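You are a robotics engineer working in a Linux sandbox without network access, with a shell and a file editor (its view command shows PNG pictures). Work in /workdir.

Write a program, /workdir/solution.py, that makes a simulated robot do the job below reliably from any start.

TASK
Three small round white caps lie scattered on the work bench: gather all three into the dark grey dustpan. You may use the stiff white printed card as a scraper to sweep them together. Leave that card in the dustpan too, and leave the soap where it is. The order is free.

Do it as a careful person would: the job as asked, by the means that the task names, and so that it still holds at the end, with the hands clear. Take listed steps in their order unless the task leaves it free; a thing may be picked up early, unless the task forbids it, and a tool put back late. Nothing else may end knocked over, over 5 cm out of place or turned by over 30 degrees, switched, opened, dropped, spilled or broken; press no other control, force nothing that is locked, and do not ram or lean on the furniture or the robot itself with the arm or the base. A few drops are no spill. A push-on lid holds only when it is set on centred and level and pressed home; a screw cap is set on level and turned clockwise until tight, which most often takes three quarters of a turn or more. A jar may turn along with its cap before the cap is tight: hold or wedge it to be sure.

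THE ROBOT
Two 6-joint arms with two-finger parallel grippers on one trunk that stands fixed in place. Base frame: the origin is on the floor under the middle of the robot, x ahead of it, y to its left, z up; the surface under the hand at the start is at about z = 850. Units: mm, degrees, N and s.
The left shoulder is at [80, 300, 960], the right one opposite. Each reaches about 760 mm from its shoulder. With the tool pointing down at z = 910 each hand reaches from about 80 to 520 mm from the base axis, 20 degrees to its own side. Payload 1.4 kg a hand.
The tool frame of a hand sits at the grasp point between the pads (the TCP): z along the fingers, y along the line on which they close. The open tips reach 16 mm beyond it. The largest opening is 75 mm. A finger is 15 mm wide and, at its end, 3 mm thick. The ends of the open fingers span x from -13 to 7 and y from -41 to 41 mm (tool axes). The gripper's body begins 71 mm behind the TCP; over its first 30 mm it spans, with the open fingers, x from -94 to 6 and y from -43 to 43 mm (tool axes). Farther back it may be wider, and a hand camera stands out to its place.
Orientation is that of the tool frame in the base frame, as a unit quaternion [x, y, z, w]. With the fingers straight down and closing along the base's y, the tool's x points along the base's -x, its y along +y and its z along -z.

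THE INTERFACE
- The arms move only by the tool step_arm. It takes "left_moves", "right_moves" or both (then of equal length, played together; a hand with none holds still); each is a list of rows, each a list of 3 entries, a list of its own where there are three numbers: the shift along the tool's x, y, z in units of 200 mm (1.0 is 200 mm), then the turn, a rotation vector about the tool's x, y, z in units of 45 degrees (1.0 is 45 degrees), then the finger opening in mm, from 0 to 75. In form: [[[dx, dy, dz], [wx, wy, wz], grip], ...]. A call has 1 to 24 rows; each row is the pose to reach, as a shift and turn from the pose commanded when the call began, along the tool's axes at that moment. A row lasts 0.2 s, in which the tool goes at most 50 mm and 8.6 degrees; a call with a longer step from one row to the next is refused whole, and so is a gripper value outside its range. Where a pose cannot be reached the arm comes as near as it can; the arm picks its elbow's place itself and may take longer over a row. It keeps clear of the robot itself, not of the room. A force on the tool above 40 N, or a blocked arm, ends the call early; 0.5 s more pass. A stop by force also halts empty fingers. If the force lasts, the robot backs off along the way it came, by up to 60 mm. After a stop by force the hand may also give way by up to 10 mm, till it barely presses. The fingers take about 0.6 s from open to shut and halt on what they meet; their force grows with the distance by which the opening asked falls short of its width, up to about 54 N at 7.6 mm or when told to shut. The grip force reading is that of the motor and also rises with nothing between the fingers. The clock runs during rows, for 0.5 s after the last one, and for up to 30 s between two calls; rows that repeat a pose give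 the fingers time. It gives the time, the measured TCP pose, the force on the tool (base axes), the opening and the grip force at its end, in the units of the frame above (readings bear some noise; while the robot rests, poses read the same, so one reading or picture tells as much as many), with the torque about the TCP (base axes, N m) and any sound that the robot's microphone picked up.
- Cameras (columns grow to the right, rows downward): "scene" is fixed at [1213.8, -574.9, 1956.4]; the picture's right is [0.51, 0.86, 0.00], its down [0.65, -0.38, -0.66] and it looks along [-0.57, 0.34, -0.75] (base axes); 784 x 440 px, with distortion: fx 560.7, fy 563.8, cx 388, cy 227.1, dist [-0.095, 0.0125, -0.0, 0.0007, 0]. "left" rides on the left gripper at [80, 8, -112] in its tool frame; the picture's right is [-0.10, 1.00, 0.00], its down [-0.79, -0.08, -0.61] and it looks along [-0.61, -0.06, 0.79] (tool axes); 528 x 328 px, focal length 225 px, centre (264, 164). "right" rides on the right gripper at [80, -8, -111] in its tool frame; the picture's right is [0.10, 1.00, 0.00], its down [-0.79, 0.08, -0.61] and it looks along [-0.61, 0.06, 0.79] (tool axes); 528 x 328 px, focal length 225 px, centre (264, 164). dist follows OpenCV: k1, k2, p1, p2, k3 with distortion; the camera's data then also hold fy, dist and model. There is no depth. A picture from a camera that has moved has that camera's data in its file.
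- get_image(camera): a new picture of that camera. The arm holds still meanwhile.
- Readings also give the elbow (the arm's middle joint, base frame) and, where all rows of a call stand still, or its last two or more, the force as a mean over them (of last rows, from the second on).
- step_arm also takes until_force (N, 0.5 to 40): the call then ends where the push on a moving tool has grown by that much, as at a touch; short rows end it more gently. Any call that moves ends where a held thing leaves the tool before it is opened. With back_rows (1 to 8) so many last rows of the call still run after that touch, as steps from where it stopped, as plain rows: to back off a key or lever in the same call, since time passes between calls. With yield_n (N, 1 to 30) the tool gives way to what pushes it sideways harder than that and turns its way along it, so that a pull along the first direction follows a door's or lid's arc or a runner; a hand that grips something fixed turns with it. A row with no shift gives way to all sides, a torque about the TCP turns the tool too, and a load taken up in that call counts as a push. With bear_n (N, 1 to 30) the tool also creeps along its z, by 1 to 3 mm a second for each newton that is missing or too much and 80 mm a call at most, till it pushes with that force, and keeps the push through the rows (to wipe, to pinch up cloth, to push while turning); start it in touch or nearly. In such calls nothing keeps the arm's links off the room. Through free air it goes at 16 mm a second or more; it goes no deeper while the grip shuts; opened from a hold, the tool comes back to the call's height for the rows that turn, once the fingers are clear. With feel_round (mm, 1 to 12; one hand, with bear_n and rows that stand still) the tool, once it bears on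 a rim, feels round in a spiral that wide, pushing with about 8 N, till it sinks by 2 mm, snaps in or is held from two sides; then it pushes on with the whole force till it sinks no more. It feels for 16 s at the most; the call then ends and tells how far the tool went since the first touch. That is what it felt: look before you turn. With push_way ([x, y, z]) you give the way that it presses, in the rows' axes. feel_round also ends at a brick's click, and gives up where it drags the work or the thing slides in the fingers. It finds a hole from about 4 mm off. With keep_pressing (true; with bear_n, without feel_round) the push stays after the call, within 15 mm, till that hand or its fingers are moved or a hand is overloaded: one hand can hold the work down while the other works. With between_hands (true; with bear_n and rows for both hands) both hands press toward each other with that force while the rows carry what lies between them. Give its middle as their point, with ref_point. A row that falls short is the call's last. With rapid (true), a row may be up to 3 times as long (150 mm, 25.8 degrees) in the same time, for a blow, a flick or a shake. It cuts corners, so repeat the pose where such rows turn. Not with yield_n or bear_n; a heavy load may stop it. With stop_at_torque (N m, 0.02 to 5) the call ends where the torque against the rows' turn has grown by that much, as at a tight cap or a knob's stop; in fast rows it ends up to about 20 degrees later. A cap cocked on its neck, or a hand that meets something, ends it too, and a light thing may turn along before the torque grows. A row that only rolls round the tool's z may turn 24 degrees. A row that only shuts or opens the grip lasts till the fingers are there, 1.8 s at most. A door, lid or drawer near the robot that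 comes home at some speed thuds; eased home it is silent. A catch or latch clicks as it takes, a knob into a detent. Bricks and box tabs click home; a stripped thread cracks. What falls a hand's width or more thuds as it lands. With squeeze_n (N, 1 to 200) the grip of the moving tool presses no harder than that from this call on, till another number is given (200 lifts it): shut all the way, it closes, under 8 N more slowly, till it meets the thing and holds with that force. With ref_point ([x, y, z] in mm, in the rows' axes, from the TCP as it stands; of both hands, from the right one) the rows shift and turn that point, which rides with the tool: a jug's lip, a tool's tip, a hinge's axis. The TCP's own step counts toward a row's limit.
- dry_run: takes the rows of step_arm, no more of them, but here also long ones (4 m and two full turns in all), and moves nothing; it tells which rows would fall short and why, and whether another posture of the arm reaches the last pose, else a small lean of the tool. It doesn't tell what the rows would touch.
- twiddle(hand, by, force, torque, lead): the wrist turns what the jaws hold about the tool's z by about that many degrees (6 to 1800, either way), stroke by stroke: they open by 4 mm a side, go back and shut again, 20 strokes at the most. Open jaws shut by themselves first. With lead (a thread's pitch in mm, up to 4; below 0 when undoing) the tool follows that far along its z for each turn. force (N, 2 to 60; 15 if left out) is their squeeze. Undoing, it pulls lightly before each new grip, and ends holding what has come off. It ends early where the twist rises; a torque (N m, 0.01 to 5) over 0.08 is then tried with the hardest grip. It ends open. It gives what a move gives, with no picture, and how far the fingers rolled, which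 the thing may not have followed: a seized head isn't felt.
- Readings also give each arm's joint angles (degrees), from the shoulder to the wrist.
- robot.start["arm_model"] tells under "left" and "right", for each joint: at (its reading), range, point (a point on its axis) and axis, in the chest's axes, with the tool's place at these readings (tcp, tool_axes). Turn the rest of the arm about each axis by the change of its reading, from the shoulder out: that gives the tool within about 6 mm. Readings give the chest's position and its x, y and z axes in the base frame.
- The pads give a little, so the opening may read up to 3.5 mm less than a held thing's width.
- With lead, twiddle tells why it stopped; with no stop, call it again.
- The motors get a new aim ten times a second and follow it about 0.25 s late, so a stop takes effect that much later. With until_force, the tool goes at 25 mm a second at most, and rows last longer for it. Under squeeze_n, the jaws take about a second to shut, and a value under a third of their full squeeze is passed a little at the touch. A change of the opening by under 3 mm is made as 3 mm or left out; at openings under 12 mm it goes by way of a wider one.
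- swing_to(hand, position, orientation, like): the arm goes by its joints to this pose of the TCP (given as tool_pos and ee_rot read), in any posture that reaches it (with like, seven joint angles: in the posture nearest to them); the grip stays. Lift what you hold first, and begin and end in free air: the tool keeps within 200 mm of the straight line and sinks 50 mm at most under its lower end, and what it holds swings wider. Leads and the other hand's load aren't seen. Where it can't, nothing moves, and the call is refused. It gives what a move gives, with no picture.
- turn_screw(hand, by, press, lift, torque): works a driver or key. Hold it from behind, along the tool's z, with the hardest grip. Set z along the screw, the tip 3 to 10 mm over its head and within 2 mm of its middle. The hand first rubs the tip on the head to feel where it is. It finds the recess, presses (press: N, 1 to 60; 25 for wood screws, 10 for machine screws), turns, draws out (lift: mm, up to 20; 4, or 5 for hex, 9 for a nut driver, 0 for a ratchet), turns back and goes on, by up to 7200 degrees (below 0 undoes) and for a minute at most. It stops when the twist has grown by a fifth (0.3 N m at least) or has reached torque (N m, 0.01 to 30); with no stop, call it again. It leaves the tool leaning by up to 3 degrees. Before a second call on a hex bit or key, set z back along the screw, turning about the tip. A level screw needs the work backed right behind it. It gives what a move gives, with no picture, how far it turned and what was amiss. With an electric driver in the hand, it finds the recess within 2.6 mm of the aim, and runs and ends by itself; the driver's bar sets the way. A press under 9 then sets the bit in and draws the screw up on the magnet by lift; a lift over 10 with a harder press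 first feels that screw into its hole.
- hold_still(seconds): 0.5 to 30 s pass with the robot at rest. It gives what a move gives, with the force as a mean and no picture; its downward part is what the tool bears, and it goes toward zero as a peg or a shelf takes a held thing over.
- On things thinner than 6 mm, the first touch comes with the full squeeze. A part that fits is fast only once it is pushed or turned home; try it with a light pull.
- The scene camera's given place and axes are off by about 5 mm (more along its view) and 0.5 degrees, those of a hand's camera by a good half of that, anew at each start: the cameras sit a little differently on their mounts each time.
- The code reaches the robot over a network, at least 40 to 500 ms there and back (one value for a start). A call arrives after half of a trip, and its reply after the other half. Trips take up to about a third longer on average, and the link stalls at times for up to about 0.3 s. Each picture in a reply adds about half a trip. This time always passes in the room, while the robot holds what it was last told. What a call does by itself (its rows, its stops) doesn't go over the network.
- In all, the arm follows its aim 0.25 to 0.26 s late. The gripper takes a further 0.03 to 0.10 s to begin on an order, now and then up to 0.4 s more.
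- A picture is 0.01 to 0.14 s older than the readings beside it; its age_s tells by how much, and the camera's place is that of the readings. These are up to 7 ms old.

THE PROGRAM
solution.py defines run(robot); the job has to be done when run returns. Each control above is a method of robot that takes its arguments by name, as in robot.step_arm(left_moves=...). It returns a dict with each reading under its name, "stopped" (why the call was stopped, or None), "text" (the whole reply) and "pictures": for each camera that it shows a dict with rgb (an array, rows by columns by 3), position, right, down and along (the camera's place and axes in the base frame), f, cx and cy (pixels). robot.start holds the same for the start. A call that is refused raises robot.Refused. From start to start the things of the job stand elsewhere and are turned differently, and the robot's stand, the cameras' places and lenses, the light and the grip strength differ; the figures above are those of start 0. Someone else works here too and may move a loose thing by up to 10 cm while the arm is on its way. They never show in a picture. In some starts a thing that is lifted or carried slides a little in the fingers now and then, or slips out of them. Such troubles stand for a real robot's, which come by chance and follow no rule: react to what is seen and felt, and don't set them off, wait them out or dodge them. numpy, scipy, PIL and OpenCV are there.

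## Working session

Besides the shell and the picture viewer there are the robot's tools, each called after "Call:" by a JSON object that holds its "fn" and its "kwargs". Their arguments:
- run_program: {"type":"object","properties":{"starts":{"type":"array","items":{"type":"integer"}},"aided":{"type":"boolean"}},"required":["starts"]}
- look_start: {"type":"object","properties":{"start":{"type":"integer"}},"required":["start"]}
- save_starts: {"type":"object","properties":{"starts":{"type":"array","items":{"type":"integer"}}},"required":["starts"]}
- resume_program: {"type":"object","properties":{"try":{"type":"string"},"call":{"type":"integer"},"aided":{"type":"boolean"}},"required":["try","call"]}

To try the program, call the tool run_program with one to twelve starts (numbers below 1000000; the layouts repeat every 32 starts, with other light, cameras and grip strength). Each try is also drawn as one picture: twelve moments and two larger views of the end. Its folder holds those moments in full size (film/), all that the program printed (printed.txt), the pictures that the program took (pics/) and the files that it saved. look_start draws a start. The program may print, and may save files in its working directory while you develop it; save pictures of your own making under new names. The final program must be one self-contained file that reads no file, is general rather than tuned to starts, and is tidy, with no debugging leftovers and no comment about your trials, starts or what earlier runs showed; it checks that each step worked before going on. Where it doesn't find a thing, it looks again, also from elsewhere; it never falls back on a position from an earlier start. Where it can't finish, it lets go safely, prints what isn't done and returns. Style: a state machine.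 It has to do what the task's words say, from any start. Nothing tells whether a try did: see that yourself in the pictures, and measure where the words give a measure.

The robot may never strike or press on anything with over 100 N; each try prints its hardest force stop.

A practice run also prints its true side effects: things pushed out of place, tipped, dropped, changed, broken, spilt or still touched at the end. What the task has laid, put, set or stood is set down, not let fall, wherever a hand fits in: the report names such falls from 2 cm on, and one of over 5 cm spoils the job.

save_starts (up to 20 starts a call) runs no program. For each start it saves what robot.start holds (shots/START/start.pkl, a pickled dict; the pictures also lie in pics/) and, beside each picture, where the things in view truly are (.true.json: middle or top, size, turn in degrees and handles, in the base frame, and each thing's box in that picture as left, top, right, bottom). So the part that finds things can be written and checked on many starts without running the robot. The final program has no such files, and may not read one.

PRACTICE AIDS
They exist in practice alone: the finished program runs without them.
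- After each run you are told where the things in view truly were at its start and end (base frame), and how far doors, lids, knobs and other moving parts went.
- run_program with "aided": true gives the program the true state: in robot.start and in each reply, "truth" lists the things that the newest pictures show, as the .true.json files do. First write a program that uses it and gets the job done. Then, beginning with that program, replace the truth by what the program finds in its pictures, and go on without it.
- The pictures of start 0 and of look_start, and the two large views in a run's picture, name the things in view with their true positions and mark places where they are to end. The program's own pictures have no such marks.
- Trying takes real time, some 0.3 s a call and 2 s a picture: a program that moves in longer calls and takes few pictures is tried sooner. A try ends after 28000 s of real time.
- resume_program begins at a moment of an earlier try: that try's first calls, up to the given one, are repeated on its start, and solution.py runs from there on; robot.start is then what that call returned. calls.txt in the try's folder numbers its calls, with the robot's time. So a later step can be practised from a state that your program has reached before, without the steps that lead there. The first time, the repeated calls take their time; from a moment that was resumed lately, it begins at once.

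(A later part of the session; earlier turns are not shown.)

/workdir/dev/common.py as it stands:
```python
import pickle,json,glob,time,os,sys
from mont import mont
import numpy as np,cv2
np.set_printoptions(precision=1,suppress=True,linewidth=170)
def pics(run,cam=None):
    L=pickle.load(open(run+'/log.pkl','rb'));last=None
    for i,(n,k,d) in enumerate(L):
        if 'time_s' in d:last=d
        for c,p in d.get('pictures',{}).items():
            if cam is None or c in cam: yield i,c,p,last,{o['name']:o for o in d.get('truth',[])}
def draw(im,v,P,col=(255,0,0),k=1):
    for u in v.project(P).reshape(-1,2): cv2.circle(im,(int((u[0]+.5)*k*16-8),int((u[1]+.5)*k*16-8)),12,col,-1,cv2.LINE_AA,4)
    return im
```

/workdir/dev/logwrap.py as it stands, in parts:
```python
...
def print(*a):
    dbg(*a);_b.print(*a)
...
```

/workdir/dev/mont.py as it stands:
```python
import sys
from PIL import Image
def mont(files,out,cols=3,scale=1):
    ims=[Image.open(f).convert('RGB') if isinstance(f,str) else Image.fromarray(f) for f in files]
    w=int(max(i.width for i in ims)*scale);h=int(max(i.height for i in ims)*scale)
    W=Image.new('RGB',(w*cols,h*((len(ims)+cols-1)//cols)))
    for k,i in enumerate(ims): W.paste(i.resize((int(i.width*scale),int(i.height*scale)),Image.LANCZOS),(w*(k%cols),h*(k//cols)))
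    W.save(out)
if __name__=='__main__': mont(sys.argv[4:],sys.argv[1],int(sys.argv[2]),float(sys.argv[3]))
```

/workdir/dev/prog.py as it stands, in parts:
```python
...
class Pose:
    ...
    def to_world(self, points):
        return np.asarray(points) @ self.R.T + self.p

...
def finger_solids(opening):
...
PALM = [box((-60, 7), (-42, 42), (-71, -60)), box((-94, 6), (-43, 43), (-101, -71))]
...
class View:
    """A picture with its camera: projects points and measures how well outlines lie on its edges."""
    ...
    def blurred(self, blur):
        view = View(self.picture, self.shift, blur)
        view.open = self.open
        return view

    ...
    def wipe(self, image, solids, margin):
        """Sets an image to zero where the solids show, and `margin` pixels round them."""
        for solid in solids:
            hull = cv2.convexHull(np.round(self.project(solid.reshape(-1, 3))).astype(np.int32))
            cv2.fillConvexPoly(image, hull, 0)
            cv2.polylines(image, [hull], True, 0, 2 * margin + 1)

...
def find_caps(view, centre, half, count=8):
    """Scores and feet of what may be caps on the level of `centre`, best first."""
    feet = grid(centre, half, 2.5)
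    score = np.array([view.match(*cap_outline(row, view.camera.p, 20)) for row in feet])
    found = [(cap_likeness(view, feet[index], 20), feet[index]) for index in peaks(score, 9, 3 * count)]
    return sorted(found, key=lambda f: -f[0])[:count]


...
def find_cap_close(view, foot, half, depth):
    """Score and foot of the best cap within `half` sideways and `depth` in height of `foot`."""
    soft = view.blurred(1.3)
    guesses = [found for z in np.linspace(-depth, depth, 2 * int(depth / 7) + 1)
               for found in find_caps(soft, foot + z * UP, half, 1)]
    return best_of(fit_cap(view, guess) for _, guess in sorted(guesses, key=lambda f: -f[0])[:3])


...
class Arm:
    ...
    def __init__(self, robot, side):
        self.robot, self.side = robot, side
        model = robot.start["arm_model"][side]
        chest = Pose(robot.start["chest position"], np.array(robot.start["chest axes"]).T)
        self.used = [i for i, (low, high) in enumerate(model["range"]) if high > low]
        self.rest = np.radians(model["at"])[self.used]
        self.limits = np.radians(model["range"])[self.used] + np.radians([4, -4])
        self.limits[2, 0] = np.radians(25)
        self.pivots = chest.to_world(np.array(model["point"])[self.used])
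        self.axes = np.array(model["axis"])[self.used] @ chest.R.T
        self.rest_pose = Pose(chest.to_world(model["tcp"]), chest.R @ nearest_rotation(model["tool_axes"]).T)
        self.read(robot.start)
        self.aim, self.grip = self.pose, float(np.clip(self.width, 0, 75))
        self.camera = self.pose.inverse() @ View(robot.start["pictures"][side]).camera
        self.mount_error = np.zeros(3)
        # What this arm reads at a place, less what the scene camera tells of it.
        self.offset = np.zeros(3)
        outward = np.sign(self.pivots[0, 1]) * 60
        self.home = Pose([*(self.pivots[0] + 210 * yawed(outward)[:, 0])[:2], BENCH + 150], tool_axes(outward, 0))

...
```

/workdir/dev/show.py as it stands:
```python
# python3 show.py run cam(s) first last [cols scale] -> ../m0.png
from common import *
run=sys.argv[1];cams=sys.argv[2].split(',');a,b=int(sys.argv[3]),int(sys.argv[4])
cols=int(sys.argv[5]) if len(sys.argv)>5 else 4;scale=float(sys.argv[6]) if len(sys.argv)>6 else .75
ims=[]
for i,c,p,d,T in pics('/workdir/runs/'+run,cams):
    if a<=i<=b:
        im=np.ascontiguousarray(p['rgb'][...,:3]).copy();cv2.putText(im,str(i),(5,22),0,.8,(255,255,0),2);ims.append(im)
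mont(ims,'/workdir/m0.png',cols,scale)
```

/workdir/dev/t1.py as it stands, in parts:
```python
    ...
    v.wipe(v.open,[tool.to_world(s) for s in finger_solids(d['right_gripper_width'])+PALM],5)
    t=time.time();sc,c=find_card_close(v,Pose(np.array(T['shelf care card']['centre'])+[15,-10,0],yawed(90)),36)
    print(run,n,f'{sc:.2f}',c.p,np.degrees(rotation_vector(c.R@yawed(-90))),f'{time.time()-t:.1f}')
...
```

```bash
cd /workdir/dev; cat > ev.py <<'E'
# events: changes in the truth between pictures
from common import *
names=['lime shampoo cap','musk shampoo cap','gummy bottle cap','shelf care card','dustpan','shea soap box']
for run in sys.argv[1:]:
    last={};out=[]
    for i,c,p,d,T in pics(run):
        for n in names:
            if n in T:
                q=np.array(T[n]['centre'])
                if n in last and np.linalg.norm(q-last[n][1])>(1.5 if n in names[4:] else 4):
                    out.append(f"{n.split()[0]}[{last[n][0]}-{i}]{(q-last[n][1]).astype(int).tolist()}"+(f" tilt{T[n]['tilt']}" if T[n].get('tilt',0)>3 else ''))
                last[n]=(i,q)
    print(os.path.basename(run),'  '.join(out).replace(', ',','))
E
python3 ev.py ../runs/007* ../runs/008* ../runs/009*; grep -B8 -A8 "no way" ../runs/009_start9/dbg.txt; cat ../runs/009_start15/dbg.txt | cut -c1-140 | head -70
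```

```text
007_start0 shelf[15-19][-8,-358,34] tilt45  shelf[19-26][-3,1,-94]  lime[35-43][46,-314,4]  shelf[35-43][2,4,0]  dustpan[35-43][1,5,0]  musk[53-61][26,-478,4]  gummy[77-85][-152,-155,0]  lime[95-103][1,5,0]  musk[95-103][1,4,0]  gummy[95-103][-7,-306,4]  dustpan[95-103][1,5,0]
008_start1 shelf[15-19][3,-326,35] tilt50  shelf[19-26][-9,-1,-95]  lime[33-41][15,-346,4]  musk[57-65][-6,-177,0]  musk[77-85][49,-266,4]  gummy[101-109][-137,-203,0]  gummy[119-127][120,-265,4]
008_start2 shelf[15-19][16,-226,34] tilt41  shelf[19-26][-12,-4,-94]  lime[33-41][38,-197,4]  musk[51-59][-4,-124,0]  musk[69-77][76,-182,4]  gummy[87-95][-135,-153,0]  gummy[105-113][129,-226,4]
008_start3 shelf[15-19][-18,-256,29] tilt45  shelf[19-26][4,6,-89]  lime[33-41][25,-203,4]  musk[51-59][-26,-135,0]  musk[69-77][59,-232,4]  gummy[91-99][-160,-171,0]  gummy[109-117][138,-195,4]
008_start8 shelf[15-19][-15,-427,35] tilt48  shelf[19-26][-12,9,-95]  lime[33-41][22,-375,4]  musk[51-59][-19,-275,0]  musk[69-77][43,-284,3]  dustpan[69-77][-2,1,0]  gummy[87-95][-150,-308,0]  gummy[105-113][112,-260,4]
009_start10 shelf[15-19][-26,-361,42] tilt45  shelf[19-26][4,1,-102]  lime[33-41][45,-320,4]  dustpan[33-41][1,2,0]  musk[53-61][-26,-456,4]  gummy[71-79][-155,-130,0]  gummy[95-103][65,-384,4]
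009_start11 shelf[15-19][15,-295,43] tilt41  shelf[19-26][-5,1,-103]  lime[33-41][63,-280,4]  musk[51-59][-9,-383,4]  gummy[73-81][-161,-107,0]  lime[91-99][3,-3,0]  musk[91-99][3,-4,0]  gummy[91-99][96,-365,3]  dustpan[91-99][3,-3,0]
009_start13 shelf[15-19][-21,-371,41] tilt50  shelf[19-26][-3,6,-101]  lime[33-41][-5,-374,4]  musk[51-59][-13,-182,0]  musk[69-77][39,-295,4]  dustpan[69-77][1,-2,0]  gummy[87-95][-144,-216,0]  gummy[105-113][104,-298,4]
009_start15 shelf[19-23][3,-292,44] tilt52  shelf[23-30][0,-5,-104]  lime[37-45][70,-265,4]  musk[61-69][-1,-83,0]  musk[81-89][2,-315,4]  dustpan[81-89][0,4,0]  gummy[105-113][-131,-115,0]  gummy[129-137][60,-347,3]
009_start4 shelf[15-19][-8,-286,35] tilt43  shelf[19-26][-4,0,-95]  lime[33-41][18,-238,4]  musk[51-59][31,-391,4]  gummy[69-77][-144,-123,0]  gummy[87-95][65,-244,4]
009_start6 shelf[15-19][-41,-418,31] tilt46  shelf[19-26][10,-6,-91]  lime[33-41][1,-369,4]  musk[51-59][-14,-172,0]  musk[69-77][33,-342,4]  gummy[87-95][-144,-194,0]  gummy[107-115][109,-349,4]
009_start7 shelf[17-21][-39,-240,36] tilt44  shelf[21-28][0,-4,-96]  lime[35-43][15,-224,4]  musk[53-61][-20,-129,0]  musk[73-81][-40,-226,4]  gummy[91-99][-149,-157,0]  gummy[115-123][-8,-261,3]
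009_start9 shelf[15-19][-7,-309,41] tilt50  shelf[19-26][-8,-2,-101]  lime[33-41][21,-278,4]  musk[53-61][47,-438,4]  gummy[73-81][-136,-134,0]  gummy[91-99][-42,-328,4]
[38] down [ 0.4  0.1 -0.1] width 31.5
[41] set 0.82 [ 0.4  3.  -0.9]
[41] STATE look_round
[44] pan 0.61 [ 418.4 -259.7  850. ] -93.37859854267752
[44] card 0.70 [ 511.3 -238.7  914. ] 84.79470728888708
[44] caps [(0.85, [380.0, 152.0]), (0.83, [378.0, -250.0]), (0.8, [510.0, 180.0]), (0.39, [515.0, -235.0]), (0.36, [612.0, 30.0])]
[44] STATE take_cap
[44] plan right (np.float64(4.532256474879044), np.float64(54.735197260245975), 27) (np.float64(2.2190313201935656), np.float64(-24.768325457211738), 20)
[44] take_cap: it found no way there; nothing moved
[44] STATE recover
[45] STATE look_round
[46] pan 0.62 [ 418.2 -260.   850. ] -93.64010446411808
[46] card 0.72 [ 511.4 -238.6  914. ] 84.98187945065081
[46] caps [(0.86, [378.0, -250.0]), (0.85, [380.0, 152.0]), (0.78, [510.0, 180.0]), (0.4, [515.0, -235.0])]
[46] STATE take_cap
[46] plan right (np.float64(3.943327559279657), np.float64(54.735197260245975), 27) (np.float64(2.2190313201935656), np.float64(-24.768325457211738), 20)
[49] sight 0.88 [379.4 147.  853.6] err [-5.9 -2.8 85.8]
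[0] STATE prepare
[3] mount [-5.8 -1.   5.1]
[6] mount [-0.3 -2.  -1.7]
[6] STATE look_round
[7] pan 0.79 [ 554.5 -315.4  849.9] 89.63871831181191
[7] card 0.98 [605.8 -16.1 914. ] 90.21751743764133
[7] caps [(0.92, [485.0, 92.0]), (0.86, [465.0, -28.0]), (0.69, [615.0, 122.0]), (0.42, [418.0, -410.0]), (0.39, [282.0, 242.0]), (0.36, [29
[7] STATE take_card
[7] how (3, 0, 6, 90)
[10] sight 0.89 [594.5 -10.3 923.9] [-0.8 -1.8  2. ] err [ 63.1   3.8 -50.7]
[12] sight 0.91 [593.  -16.7 924.5] [-1.3 -2.1  1.8] err [43.7 -7.2 -9. ]
[15] sight 0.86 [591.9 -17.5 924. ] [-1.4 -2.   1.7] err [-3.1 -1.2 -2.5]
[17] sight 0.84 [591.7 -16.7 923.7] [-1.5 -2.   1.8] err [-3.  -0.  -1.7]
[19] sight 0.84 [591.1 -15.2 924.1] [-1.4 -2.2  2. ] err [-1.3  1.8  2. ]
[21] STATE lay_card
[21] rest [  9.1 -35.6  64. ] [ 0.6 -0.  -0.8] held [-4.2  0.  40.3]
[23] held 0.92 [-3.7  7.  -0. ] [ 0.6  1.5 -3.2]
[25] down [ 3.7 -0.9  1.2]
[27] STATE look_round
[30] pan 0.83 [ 555.9 -315.5  849.9] 89.95558379470339
[30] card 0.94 [ 610.  -314.4  852. ] 86.33719234809251
[30] caps [(0.91, [485.0, 92.0]), (0.86, [465.0, -28.0]), (0.7, [615.0, 122.0]), (0.42, [418.0, -412.0]), (0.41, [285.0, 242.0]), (0.37, [27
[30] STATE take_cap
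[30] plan right (np.float64(0.0), np.float64(33.91793431880278), 20) (np.float64(17.0226352197309), np.float64(-38.9620944026822), 20)
[33] sight 0.83 [464.5 -18.5 853.2] err [-14.3   6.  105. ]
[35] sight 0.81 [462.7 -20.1 852.5] err [-0.4  1.  41. ]
[37] sight 0.65 [464.5 -21.4 850.2] err [ 2.  -1.6  0.1]
[38] width 31.6
[38] STATE set_cap
[38] spot [ 538.9 -303.5  853.9] [12. 17.  4.] -0.43111804433170464 lift 26.0
[42] down [-0.2  0.5 -0.4] width 31.6
[45] set 0.84 [-2.7  2.8  2.2]
[45] STATE look_round
[48] pan 0.84 [ 556.6 -314.1  849.9] 89.72910938518537
[48] card 0.94 [ 610.3 -313.3  852. ] 86.10589408952086
[48] caps [(0.91, [485.0, 92.0]), (0.85, [538.0, -295.0]), (0.69, [615.0, 122.0]), (0.42, [418.0, -408.0]), (0.38, [282.0, 245.0]), (0.37, [
[48] STATE take_cap
[48] plan left (np.float64(16.934565536312224), np.float64(42.709389957361466), 34) (np.float64(8.944113529629806), np.float64(-26.028832934
[51] sight 0.85 [486.3  79.9 853.2] err [-8.4 -8.6 91.6]
[53] sight 0.82 [485.5  79.8 851.6] err [ 2.6 -0.9 44.6]
[55] sight 0.63 [483.6  81.4 851.9] err [ 3.9  1.  -2. ]
[57] sight 0.66 [483.5  81.8 852.4] err [ 3.8  0.9 -2.3]
[59] sight 0.65 [483.2  82.2 852.9] err [ 3.7  1.1 -2.5]
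[61] sight 0.66 [483.6  82.7 853.3] err [ 3.4  0.8 -2.5]
[62] width 31.6
[62] STATE set_cap
[62] spot [478.   6. 850.] [319.7  80.2   0.1] -35.12332910966058 lift 26.0
[66] down [ 1.2 -0.3  0.9] width 31.6
[69] set 0.78 [ 6.1 -2.8  2.1]
[69] STATE look_round
[72] pan 0.84 [ 556.5 -314.   849.9] 89.68971741805088
[72] card 0.94 [ 610.3 -313.4  852. ] 86.07764446750107
[72] caps [(0.88, [485.0, 10.0]), (0.86, [538.0, -295.0]), (0.69, [615.0, 122.0]), (0.45, [282.0, 242.0]), (0.39, [418.0, -410.0]), (0.36, [
[72] STATE take_cap
[72] plan right (np.float64(6.891766106746761), np.float64(36.0922337845015), 20) (np.float64(17.547752784962256), np.float64(-34.3107089294
[75] sight 0.82 [483.8  17.4 852.6] err [ 1.2 -0.5 97.5]
[77] sight 0.81 [483.5  15.3 852.7] err [ 2.9 -2.4 40.8]
[79] sight 0.65 [486.3  14.7 850. ] err [ 1.4 -3.4  5.4]
[81] sight 0.74 [488.4  16.2 848.2] err [-0.9 -0.1  3.4]
[82] width 31.5
[82] STATE set_cap
[82] spot [ 488.4 -318.6  853.9] [-5. 68.  4.] -2.5044373797993815 lift 48.0
[86] down [-0.7 -0.4 -1.8] width 31.5
[89] set 0.89 [-3.6  6.6  3.8]
[89] STATE look_round
[92] pan 0.84 [ 557.1 -310.7  849.9] 88.88141186211656
[92] card 0.93 [ 610.9 -311.4  852. ] 85.5706919590441
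[92] caps [(0.85, [490.0, -308.0]), (0.69, [615.0, 122.0]), (0.62, [540.0, -292.0]), (0.44, [418.0, -402.0]), (0.38, [285.0, 242.0]), (0.37,
[92] STATE take_cap
[92] plan left (inf, None, None) (np.float64(13.805192664047718), np.float64(-17.741675434397276), 34)
```

Call:
{"fn": "run_program", "kwargs": {"starts": [12,14,16,17,18,24]}}

```text
start 12: the program ran to its end; ended at 193 s after 118 calls; force stops 0; side effects: none; picture: runs/010_start12/film.png
truly, at the start (base frame, mm): lime shampoo cap middle [410.0, 20.0, 860.0], turned 90.0 degrees; dustpan middle [500.0, -308.0, 882.0], turned 90.0 degrees; gummy bottle cap middle [560.0, 170.0, 860.0], turned 90.0 degrees; musk shampoo cap middle [430.0, 140.0, 860.0], turned 90.0 degrees; shelf care card middle [550.0, 30.0, 914.0], turned 90.0 degrees; shea soap box middle [550.0, 30.0, 882.0], turned 90.0 degrees; self-inking stamp middle [670.0, -470.0, 894.0], turned -90.0 degrees; stamp's sprung foot middle [670.0, -470.0, 869.0], slid to -0.0 (shut 0.0, open 12.0); dusty rose soap pack middle [730.0, 245.0, 879.0], turned 90.0 degrees; sticky herbal soap pack middle [730.0, -130.0, 878.0], turned 90.0 degrees; dusty lemon soap pack middle [740.0, 130.0, 878.0], turned 90.0 degrees; dusty aqua soap pack middle [720.0, 0.0, 878.0], turned 90.0 degrees
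truly, at the end (base frame, mm): lime shampoo cap middle [479.0, -247.0, 864.0], turned 54.0 degrees; dustpan middle [501.0, -308.0, 882.0], turned 90.0 degrees; gummy bottle cap middle [456.0, -305.0, 863.0], turned 118.0 degrees; musk shampoo cap middle [414.0, -234.0, 864.0], turned 44.0 degrees; shelf care card middle [559.0, -264.0, 854.0], turned 89.0 degrees
truly, parts that move: stamp's sprung foot slides from 0 (shut) to 12 (open) mm: -0 at the start, -0 to -0 on the way, -0 at the end; scan key slides from 0 (shut) to 2 (open) mm: -0 at the start, -0 to -0 on the way, -0 at the end; kitchen scale tare button slides from 0 (shut) to 2 (open) mm: -0 at the start, -0 to -0 on the way, -0 at the end

start 14: the program ran to its end; ended at 226 s after 143 calls; force stops 0; side effects: musk shampoo/cap on the floor; picture: runs/010_start14/film.png
truly, at the start (base frame, mm): lime shampoo cap middle [460.0, -30.0, 860.0], turned 90.0 degrees; dustpan middle [499.0, -350.0, 882.0], turned 93.0 degrees; gummy bottle cap middle [610.0, 120.0, 860.0], turned 90.0 degrees; musk shampoo cap middle [480.0, 90.0, 860.0], turned 90.0 degrees; shelf care card middle [600.0, -20.0, 914.0], turned 90.0 degrees; shea soap box middle [600.0, -20.0, 882.0], turned 90.0 degrees; self-inking stamp middle [720.0, -520.0, 894.0], turned -90.0 degrees; stamp's sprung foot middle [720.0, -520.0, 869.0], slid to -0.0 (shut 0.0, open 12.0); dusty rose soap pack middle [780.0, 195.0, 879.0], turned 90.0 degrees; sticky herbal soap pack middle [780.0, -180.0, 878.0], turned 90.0 degrees; dusty aqua soap pack middle [770.0, -50.0, 878.0], turned 90.0 degrees
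truly, at the end (base frame, mm): lime shampoo cap middle [447.0, -330.0, 864.0], turned 51.0 degrees; dustpan middle [535.0, -350.0, 882.0], turned 93.0 degrees; gummy bottle cap middle [587.0, -296.0, 864.0], turned 24.0 degrees; musk shampoo cap middle [-523.0, -869.0, 16.0], turned -99.0 degrees; shelf care card middle [518.0, -295.0, 854.0], turned 93.0 degrees
truly, parts that move: stamp's sprung foot slides from 0 (shut) to 12 (open) mm: -0 at the start, -0 to -0 on the way, -0 at the end; kitchen scale tare button slides from 0 (shut) to 2 (open) mm: -0 at the start, -0 to -0 on the way, -0 at the end; scan key slides from 0 (shut) to 2 (open) mm: -0 at the start, -0 to -0 on the way, -0 at the end
take_cap: no cap where one seemed to be
take_cap: the cap is not between the fingers

start 16: the program ran to its end; ended at 251 s after 128 calls; force stops 0; side effects: none; picture: runs/010_start16/film.png
truly, at the start (base frame, mm): lime shampoo cap middle [410.0, 20.0, 860.0], turned 90.0 degrees; dustpan middle [479.0, -317.0, 882.0], turned 84.0 degrees; gummy bottle cap middle [560.0, 170.0, 860.0], turned 90.0 degrees; musk shampoo cap middle [430.0, 140.0, 860.0], turned 90.0 degrees; shelf care card middle [550.0, 30.0, 914.0], turned 90.0 degrees; shea soap box middle [550.0, 30.0, 882.0], turned 90.0 degrees; self-inking stamp middle [670.0, -470.0, 894.0], turned -90.0 degrees; stamp's sprung foot middle [670.0, -470.0, 869.0], slid to -0.0 (shut 0.0, open 12.0); dusty rose soap pack middle [730.0, 245.0, 879.0], turned 90.0 degrees; sticky herbal soap pack middle [730.0, -130.0, 878.0], turned 90.0 degrees; dusty lemon soap pack middle [740.0, 130.0, 878.0], turned 90.0 degrees; dusty aqua soap pack middle [720.0, 0.0, 878.0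], turned 90.0 degrees
truly, at the end (base frame, mm): lime shampoo cap middle [448.0, -254.0, 864.0], turned 53.0 degrees; dustpan middle [480.0, -317.0, 882.0], turned 84.0 degrees; gummy bottle cap middle [446.0, -300.0, 864.0], turned 115.0 degrees; musk shampoo cap middle [395.0, -267.0, 864.0], turned 32.0 degrees; shelf care card middle [533.0, -276.0, 854.0], turned 84.0 degrees
truly, parts that move: stamp's sprung foot slides from 0 (shut) to 12 (open) mm: -0 at the start, -0 to -0 on the way, -0 at the end; scan key slides from 0 (shut) to 2 (open) mm: -0 at the start, -0 to -0 on the way, -0 at the end; kitchen scale tare button slides from 0 (shut) to 2 (open) mm: -0 at the start, -0 to -0 on the way, -0 at the end

start 17: the program ran to its end; ended at 191 s after 116 calls; force stops 0; side effects: none; picture: runs/010_start17/film.png
truly, at the start (base frame, mm): lime shampoo cap middle [460.0, -30.0, 860.0], turned 90.0 degrees; dustpan middle [550.0, -367.0, 882.0], turned 95.0 degrees; gummy bottle cap middle [610.0, 120.0, 860.0], turned 90.0 degrees; musk shampoo cap middle [480.0, 90.0, 860.0], turned 90.0 degrees; shelf care card middle [600.0, -20.0, 914.0], turned 90.0 degrees; shea soap box middle [600.0, -20.0, 882.0], turned 90.0 degrees; dusty rose soap pack middle [780.0, 195.0, 879.0], turned 90.0 degrees
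truly, at the end (base frame, mm): lime shampoo cap middle [518.0, -320.0, 864.0], turned 54.0 degrees; dustpan middle [551.0, -369.0, 882.0], turned 95.0 degrees; gummy bottle cap middle [469.0, -314.0, 864.0], turned 54.0 degrees; musk shampoo cap middle [568.0, -304.0, 864.0], turned 64.0 degrees; shelf care card middle [607.0, -320.0, 854.0], turned 93.0 degrees
truly, parts that move: stamp's sprung foot slides from 0 (shut) to 12 (open) mm: -0 at the start, -0 to -0 on the way, -0 at the end; scan key slides from 0 (shut) to 2 (open) mm: -0 at the start, -0 to -0 on the way, -0 at the end; kitchen scale tare button slides from 0 (shut) to 2 (open) mm: -0 at the start, -0 to -0 on the way, -0 at the end

start 18: the program ran to its end; ended at 151 s after 98 calls; force stops 0; side effects: none; picture: runs/010_start18/film.png
truly, at the start (base frame, mm): lime shampoo cap middle [410.0, 20.0, 860.0], turned 90.0 degrees; dustpan middle [476.0, -279.0, 882.0], turned 105.0 degrees; gummy bottle cap middle [560.0, 170.0, 860.0], turned 90.0 degrees; musk shampoo cap middle [430.0, 140.0, 860.0], turned 90.0 degrees; shelf care card middle [550.0, 30.0, 914.0], turned 90.0 degrees; shea soap box middle [550.0, 30.0, 882.0], turned 90.0 degrees; dusty rose soap pack middle [730.0, 245.0, 879.0], turned 90.0 degrees; dusty lemon soap pack middle [740.0, 130.0, 878.0], turned 90.0 degrees; self-inking stamp middle [670.0, -470.0, 894.0], turned -90.0 degrees; stamp's sprung foot middle [670.0, -470.0, 869.0], slid to -0.0 (shut 0.0, open 12.0); dusty aqua soap pack middle [720.0, 0.0, 878.0], turned 90.0 degrees
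truly, at the end (base frame, mm): lime shampoo cap middle [453.0, -249.0, 864.0], turned 55.0 degrees; dustpan middle [476.0, -278.0, 882.0], turned 105.0 degrees; gummy bottle cap middle [457.0, -200.0, 864.0], turned 108.0 degrees; musk shampoo cap middle [389.0, -232.0, 864.0], turned 51.0 degrees; shelf care card middle [520.0, -221.0, 854.0], turned 106.0 degrees
truly, parts that move: stamp's sprung foot slides from 0 (shut) to 12 (open) mm: -0 at the start, -0 to -0 on the way, -0 at the end; scan key slides from 0 (shut) to 2 (open) mm: -0 at the start, -0 to -0 on the way, -0 at the end

start 24: the program ran to its end; ended at 168 s after 98 calls; force stops 0; side effects: none; picture: runs/010_start24/film.png
truly, at the start (base frame, mm): lime shampoo cap middle [360.0, 70.0, 860.0], turned 90.0 degrees; dustpan middle [422.0, -235.0, 882.0], turned -75.0 degrees; gummy bottle cap middle [510.0, 220.0, 860.0], turned 90.0 degrees; musk shampoo cap middle [380.0, 190.0, 860.0], turned 90.0 degrees; shelf care card middle [500.0, 80.0, 914.0], turned 90.0 degrees; shea soap box middle [500.0, 80.0, 882.0], turned 90.0 degrees; self-inking stamp middle [620.0, -420.0, 894.0], turned -90.0 degrees; stamp's sprung foot middle [620.0, -420.0, 869.0], slid to -0.0 (shut 0.0, open 12.0); dusty rose soap pack middle [680.0, 295.0, 879.0], turned 90.0 degrees; dusty lemon soap pack middle [690.0, 180.0, 878.0], turned 90.0 degrees; sticky herbal soap pack middle [680.0, -80.0, 878.0], turned 90.0 degrees; dusty aqua soap pack middle [670.0, 50.0, 878.0], turned 90.0 degrees; scan key middle [800.0, -320.0, 879.0], slid to -0.0 (shut 0.0, open 2.0)
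truly, at the end (base frame, mm): lime shampoo cap middle [368.0, -304.0, 864.0], turned 42.0 degrees; dustpan middle [421.0, -233.0, 882.0], turned -76.0 degrees; gummy bottle cap middle [376.0, -256.0, 863.0], turned 119.0 degrees; musk shampoo cap middle [413.0, -281.0, 864.0], turned 85.0 degrees; shelf care card middle [486.0, -265.0, 854.0], turned 103.0 degrees
truly, parts that move: stamp's sprung foot slides from 0 (shut) to 12 (open) mm: -0 at the start, -0 to -0 on the way, -0 at the end; scan key slides from 0 (shut) to 2 (open) mm: -0 at the start, -0 to -0 on the way, -0 at the end; print key slides from 0 (shut) to 2 (open) mm: -0 at the start, -0 to -0 on the way, -0 at the end; kitchen scale tare button slides from 0 (shut) to 2 (open) mm: -0 at the start, -0 to -0 on the way, -0 at the end
```

```bash
cd /workdir/runs; for d in 010*; do echo $d; grep -E "\] (pan|card) " $d/dbg.txt | awk '{printf "%s %s | ", $2, $3}'; echo; done
```

```text
010_start12
pan 0.73 | card 0.96 | pan 0.59 | card 0.88 | pan 0.58 | card 0.88 | pan 0.58 | card 0.88 | pan 0.73 | card 0.88 | pan 0.73 | card 0.89 | pan 0.75 | card 0.88 | 
010_start14
pan 0.45 | card 0.96 | pan 0.43 | card 0.94 | pan 0.44 | card 0.94 | pan 0.88 | card 0.94 | pan 0.88 | card 0.94 | pan 0.89 | card 0.94 | pan 0.89 | card 0.94 | pan 0.87 | card 0.94 | 
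010_start16
pan 0.80 | card 0.98 | pan 0.78 | card 0.92 | pan 0.80 | card 0.92 | pan 0.80 | card 0.91 | pan 0.80 | card 0.93 | pan 0.80 | card 0.93 | pan 0.80 | card 0.93 | 
010_start17
pan 0.83 | card 0.96 | pan 0.81 | card 0.83 | pan 0.81 | card 0.82 | pan 0.80 | card 0.69 | pan 0.81 | card 0.68 | pan 0.81 | card 0.67 | pan 0.81 | card 0.68 | 
010_start18
pan 0.83 | card 0.98 | pan 0.71 | card 0.91 | pan 0.70 | card 0.91 | pan 0.72 | card 0.90 | pan 0.72 | card 0.90 | pan 0.72 | card 0.90 | 
010_start24
pan 0.67 | card 0.97 | pan 0.73 | card 0.79 | pan 0.75 | card 0.80 | pan 0.72 | card 0.80 | pan 0.72 | card 0.80 | pan 0.73 | card 0.78 | 
```

```bash
cd /workdir/dev; cut -c1-170 ../runs/010_start14/dbg.txt | head -75; python3 show.py 010_start14 scene 1 100 2 1
```

```text
[0] STATE prepare
[3] mount [-3.5 -0.6  5. ]
[6] mount [ 0.3 -0.4 -5.1]
[6] STATE look_round
[7] pan 0.45 [ 416.1 -313.4  850. ] 93.89856156537819
[7] card 0.96 [589.1 -16.9 914.1] 89.81779664614523
[7] caps [(0.82, [448.0, -25.0]), (0.77, [468.0, 95.0]), (0.75, [598.0, 125.0]), (0.36, [355.0, -562.0])]
[7] STATE take_card
[7] how (3, 0, -12, 90)
[10] sight 0.90 [600.5 -20.3 899.7] [-3.1  1.2  2.4] err [ 86.7  -5.1 -76. ]
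[12] sight 0.93 [608.9 -20.2 899.8] [-3.8  0.8  1.6] err [54.   2.1 -9.2]
[15] sight 0.89 [607.6 -21.1 902.2] [-3.7  0.9  0.6] err [-2.8 -0.8  1.9]
[17] sight 0.89 [605.2 -18.9 902.4] [-3.9  0.9 -0.2] err [-4.4  3.5  5.2]
[19] sight 0.90 [605.6 -18.5 902.8] [-3.8  0.9  0.2] err [ 0.2 -0.5  6.7]
[21] sight 0.89 [606.7 -19.1 902.7] [-3.5  1.2  2.4] err [ 1.5 -2.6 -3.1]
[23] STATE lay_card
[23] rest [  7.6 -33.3  66.8] [ 0.6  0.  -0.8] held [ 9.4  0.  44. ]
[25] held 0.96 [ 9.8 -2.3  0.5] [ 2.7 -2.3 -2.4]
[27] down [ 4.3 -0.7  4. ]
[29] STATE look_round
[32] pan 0.43 [ 414.  -314.1  850. ] 94.17684174735074
[32] card 0.94 [ 468.8 -292.2  852.1] 93.3135287504262
[32] caps [(0.81, [448.0, -25.0]), (0.75, [598.0, 125.0]), (0.75, [468.0, 95.0]), (0.36, [505.0, -342.0])]
[32] STATE take_cap
[32] plan right (np.float64(0.0), np.float64(35.36944167124268), 20) (np.float64(14.747632577237894), np.float64(-39.994167447048916), 20)
[35] sight 0.85 [462.7 -31.8 844.5] err [ -8.1 -12.   84.5]
[37] sight 0.89 [463.4 -33.  845.4] err [ 2.8 -3.5 40.8]
[39] sight 0.71 [464.  -32.9 845.9] err [-0.9  0.8 -0.2]
[40] width 31.7
[40] STATE set_cap
[40] spot [ 397.4 -320.3  854. ] [-5. 17.  4.] -3.444223449106527 lift 26.0
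[44] down [ 0.1 -0.1 -1.7] width 31.7
[47] set 0.51 [-0.1  4.4 -4.2]
[47] STATE look_round
[50] pan 0.44 [ 423.1 -309.2  850. ] 92.79686672296528
[50] card 0.94 [ 469.4 -290.2  852.1] 92.82310027068436
[50] caps [(0.75, [468.0, 95.0]), (0.75, [598.0, 125.0]), (0.67, [398.0, -325.0]), (0.37, [508.0, -340.0])]
[50] STATE take_cap
[50] plan right (np.float64(9.12782639295011), np.float64(44.11464217685006), 27) (np.float64(4.757214874111606), np.float64(-26.711127568494522), 20)
[53] sight 0.85 [484.3  87.5 843.8] err [  0.5  -2.5 100.9]
[55] sight 0.93 [485.9  87.4 845.5] err [-4.  -3.5 41. ]
[57] sight 0.63 [486.9  85.9 847.2] err [ 3.9 -1.9 -2.9]
[59] sight 0.66 [486.1  85.1 847.8] err [ 4.5 -1.5 -4.4]
[61] sight 0.71 [486.7  85.1 847.2] err [ 3.4 -1.4 -3.5]
[63] sight 0.62 [486.5  85.9 847.2] err [-0.8  1.2 -0.9]
[64] width 31.7
[64] STATE set_cap
[64] spot [ 353.8 -283.6  854.1] [29. 68.  4.] -16.802309802585338 lift 48.0
[68] down [34.3 -2.1 24.8] width 31.7
[71] set 0.14 [-12.6  -7.5 -10.3]
[71] STATE look_round
[74] pan 0.88 [ 518.5 -311.1  850. ] 93.00832487011057
[74] card 0.94 [ 504.1 -294.4  852.1] 93.35903002671665
[74] caps [(0.78, [430.0, -330.0]), (0.75, [598.0, 125.0]), (0.39, [540.0, -345.0]), (0.38, [298.0, -172.0])]
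[74] STATE take_cap
[74] plan left (inf, None, None) (np.float64(10.077416271668316), np.float64(1.9625759453695295), 27)
[77] sight 0.74 [623.9 115.3 853.9] err [-21.3  -8.  108.5]
[79] sight 0.02 [601.2 120.7 855.5] err [17.9  6.3 31.4]
[79] take_cap: no cap where one seemed to be
[79] STATE recover
[80] STATE look_round
[83] pan 0.88 [ 518.6 -311.1  850.1] 93.02929680066745
[83] card 0.94 [ 504.1 -294.5  852.1] 93.39970280173003
[83] caps [(0.76, [430.0, -330.0]), (0.75, [598.0, 125.0]), (0.37, [540.0, -345.0]), (0.36, [355.0, -562.0])]
[83] STATE take_cap
[83] plan left (inf, None, None) (np.float64(10.077416271668316), np.float64(1.9625759453695295), 27)
[86] sight 0.73 [624.1 115.5 853.3] err [-23.4  -8.4 108.2]
[88] sight 0.84 [624.5 112.7 857. ] err [-6.9 -4.2 40. ]
[90] sight 0.84 [623.7 113.  857.1] err [-3.7 -2.3 32.4]
[92] sight 0.85 [623.5 112.5 856.5] err [-3.1 -1.1 27. ]
[94] sight 0.83 [622.6 113.  856.9] err [-4.8 -1.3 23.7]
[96] sight 0.83 [622.7 112.7 856.9] err [-5.3 -1.4 23.2]
[97] width 0.0
[97] take_cap: the cap is not between the fingers
[97] STATE recover
```

View /workdir/m0.png

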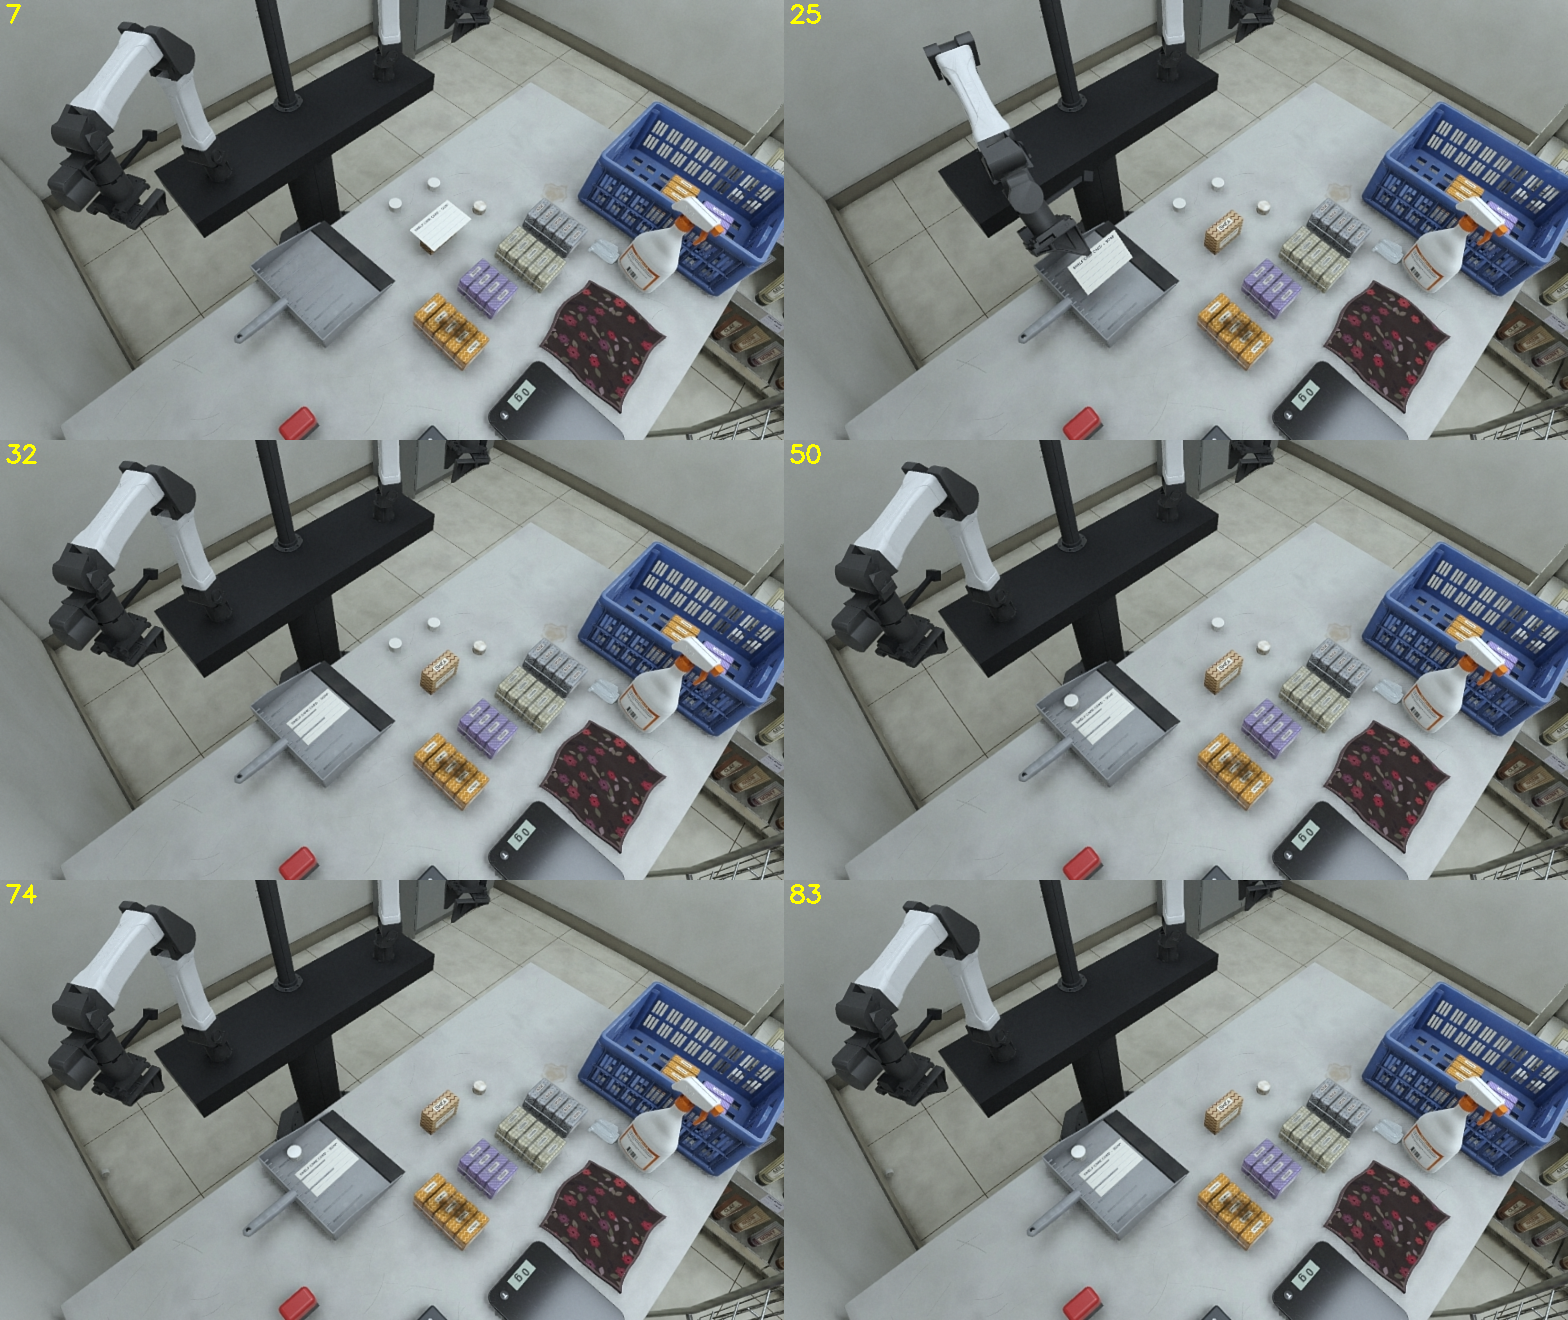

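```bash
cd /workdir/dev; sed -n 76,100p ../runs/010_start14/dbg.txt | cut -c1-170; python3 show.py 010_start14 left,right 70 112 4 .75
```

```text
[98] STATE look_round
[101] pan 0.89 [ 518.7 -311.1  850. ] 92.99049571748583
[101] card 0.94 [ 504.1 -294.4  852.1] 93.33493494153231
[101] caps [(0.78, [430.0, -330.0]), (0.75, [608.0, 128.0]), (0.39, [540.0, -345.0]), (0.37, [355.0, -562.0])]
[101] STATE take_cap
[101] plan left (inf, None, None) (np.float64(10.01180876456575), np.float64(-17.49099731224262), 34)
[104] sight 0.79 [627.9 116.1 857.6] err [-2.6  2.  84.3]
[106] sight 0.79 [625.5 116.2 856.2] err [ 1.8  1.4 41.3]
[108] sight 0.79 [622.8 117.3 856.5] err [ 4.   0.9 -1.9]
[110] sight 0.83 [622.5 117.5 857. ] err [ 3.8  0.7 -3.5]
[112] sight 0.81 [622.1 117.6 857.3] err [ 3.4  0.6 -3.4]
[114] sight 0.81 [622.4 117.8 857.7] err [ 0.4  0.3 -1.6]
[115] width 31.7
[115] STATE set_cap
[115] spot [442.   6. 850.] [320.7  60.   -0.1] -37.5903369818664 lift 26.0
[119] down [ 1.5 -1.4  1. ] width 31.7
[122] set 0.77 [ 6.5 -7.2  0.9]
[122] STATE look_round
[125] pan 0.89 [ 518.5 -311.1  850. ] 93.0087209593983
[125] card 0.94 [ 504.1 -294.5  852.1] 93.3348869209504
[125] caps [(0.79, [430.0, -330.0]), (0.46, [455.0, 5.0]), (0.38, [355.0, -562.0]), (0.37, [540.0, -345.0]), (0.37, [290.0, -162.0])]
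[125] STATE take_cap
[125] plan right (np.float64(1.0), np.float64(37.68061120159295), 27) (np.float64(13.535156462233093), np.float64(-36.76063454543293), 27)
[128] sight 0.74 [462.2   1.7 842.7] err [ 6.   9.3 95.5]
[130] sight 0.88 [465.1   3.4 841.8] err [ 3.7 -0.9 43.1]
```

View /workdir/m0.png

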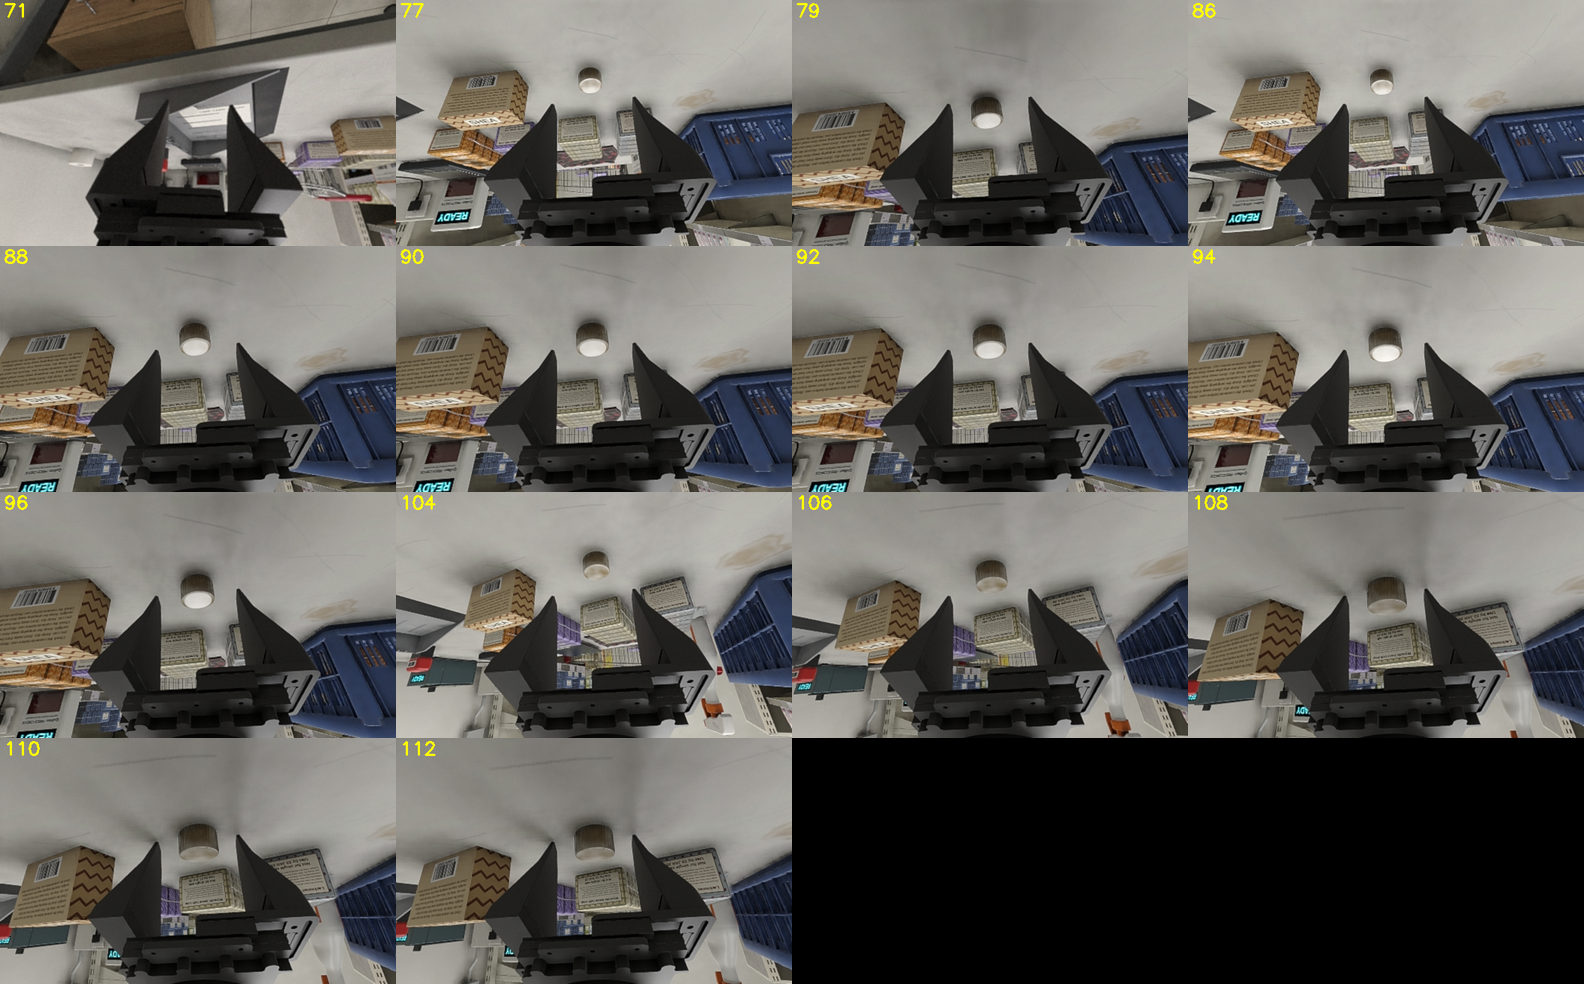

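```bash
cd /workdir/dev; cat > t2.py <<'E'
from prog import *
from common import *
L=pickle.load(open('../runs/010_start14/log.pkl','rb'))
for i in (78,87,89,95): print(i,L[i][2]['text'][:260].replace('\n',' | '),L[i][2]['left_joint angles'],L[i][2]['left_tool_pos'])
print(L[0][2]['arm_model']['left']['range'])
p=L[79][2]['pictures']['left'];d=L[78][2]
tool=Pose(d['left_tool_pos'],Rotation.from_quat(d['left_ee_rot']).as_matrix())
v=View(p,tool.R@np.array([.3,-.4,-5.1]));v.wipe(v.open,[tool.to_world(s) for s in finger_solids(70)+PALM],2)
print(find_cap_close(v,np.array([623.9,115.3,853.9]),15,7),find_cap_close(v,np.array([623.9,115.3,853.9]),30,14))
soft=v.blurred(1.3)
for z in(-7,0,7):print(find_caps(soft,np.array([623.9,115.3,853.9+z]),15,3))
E
python3 t2.py
```

```text
78 time_s: 126.3 | left_tool_pos: [600.9, 113.3, 919.2] | left_ee_rot: [-0.019, 0.968, -0.002, 0.25] | left_ft_force: [-8.4, 2.5, -0.8] | left_torque: [-0.02, -0.08, 0.05] | left_gripper_width: 70.1 | left_gripper_force: 0.0 | left_joint angles: [20.4, 64.8, 0.0, 20.7, 67.2, 1 [20.4, 64.8, 0.0, 20.7, 67.2, 100.0, 20.3] [600.9, 113.3, 919.2]
87 time_s: 140.8 | left_tool_pos: [594.2, 115.7, 908.0] | left_ee_rot: [-0.016, 0.973, 0.008, 0.229] | left_ft_force: [-2.7, -0.6, 1.7] | left_torque: [0.0, -0.02, 0.04] | left_gripper_width: 70.1 | left_gripper_force: 0.1 | left_joint angles: [20.5, 68.3, 0.0, 15.6, 71.6, 100 [20.5, 68.3, 0.0, 15.6, 71.6, 100.2, 20.2] [594.2, 115.7, 908.0]
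89 time_s: 142.6 | left_tool_pos: [600.1, 114.4, 903.4] | left_ee_rot: [-0.018, 0.971, 0.005, 0.237] | left_ft_force: [-1.1, 0.3, 0.8] | left_torque: [0.04, 0.04, 0.02] | left_gripper_width: 70.1 | left_gripper_force: 0.0 | left_joint angles: [20.4, 69.0, 0.0, 15.4, 70.0, 100. [20.4, 69.0, 0.0, 15.4, 70.0, 100.2, 20.2] [600.1, 114.4, 903.4]
95 time_s: 147.2 | left_tool_pos: [601.6, 113.5, 893.2] | left_ee_rot: [-0.018, 0.972, 0.007, 0.233] | left_ft_force: [-3.0, 0.6, 0.1] | left_torque: [0.02, -0.04, -0.01] | left_gripper_width: 70.1 | left_gripper_force: 0.1 | left_joint angles: [20.5, 69.7, 0.0, 16.3, 68.9, 10 [20.5, 69.7, 0.0, 16.3, 68.9, 100.2, 20.2] [601.6, 113.5, 893.2]
[[-148.0, 173.0], [-88.0, 118.0], [0.0, 0.0], [2.0, 175.0], [-88.0, 88.0], [2.0, 178.0], [-118.0, 118.0]]
(np.float64(0.022133617163844814), array([604.3, 120.1, 853.3])) (np.float64(0.801141493300176), array([636.1, 109.8, 879.2]))
[(np.float64(0.08511820924987985), array([608.9, 122.8, 846.9])), (np.float64(-0.7024306982522093), array([638.9, 110.3, 846.9]))]
[(np.float64(-0.1629716934926133), array([613.9, 117.8, 853.9])), (np.float64(-0.6082848493759092), array([638.9, 107.8, 853.9]))]
[(np.float64(-0.22665746034921475), array([638.9, 110.3, 860.9])), (np.float64(-0.5018947096431752), array([613.9, 110.3, 860.9]))]
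```

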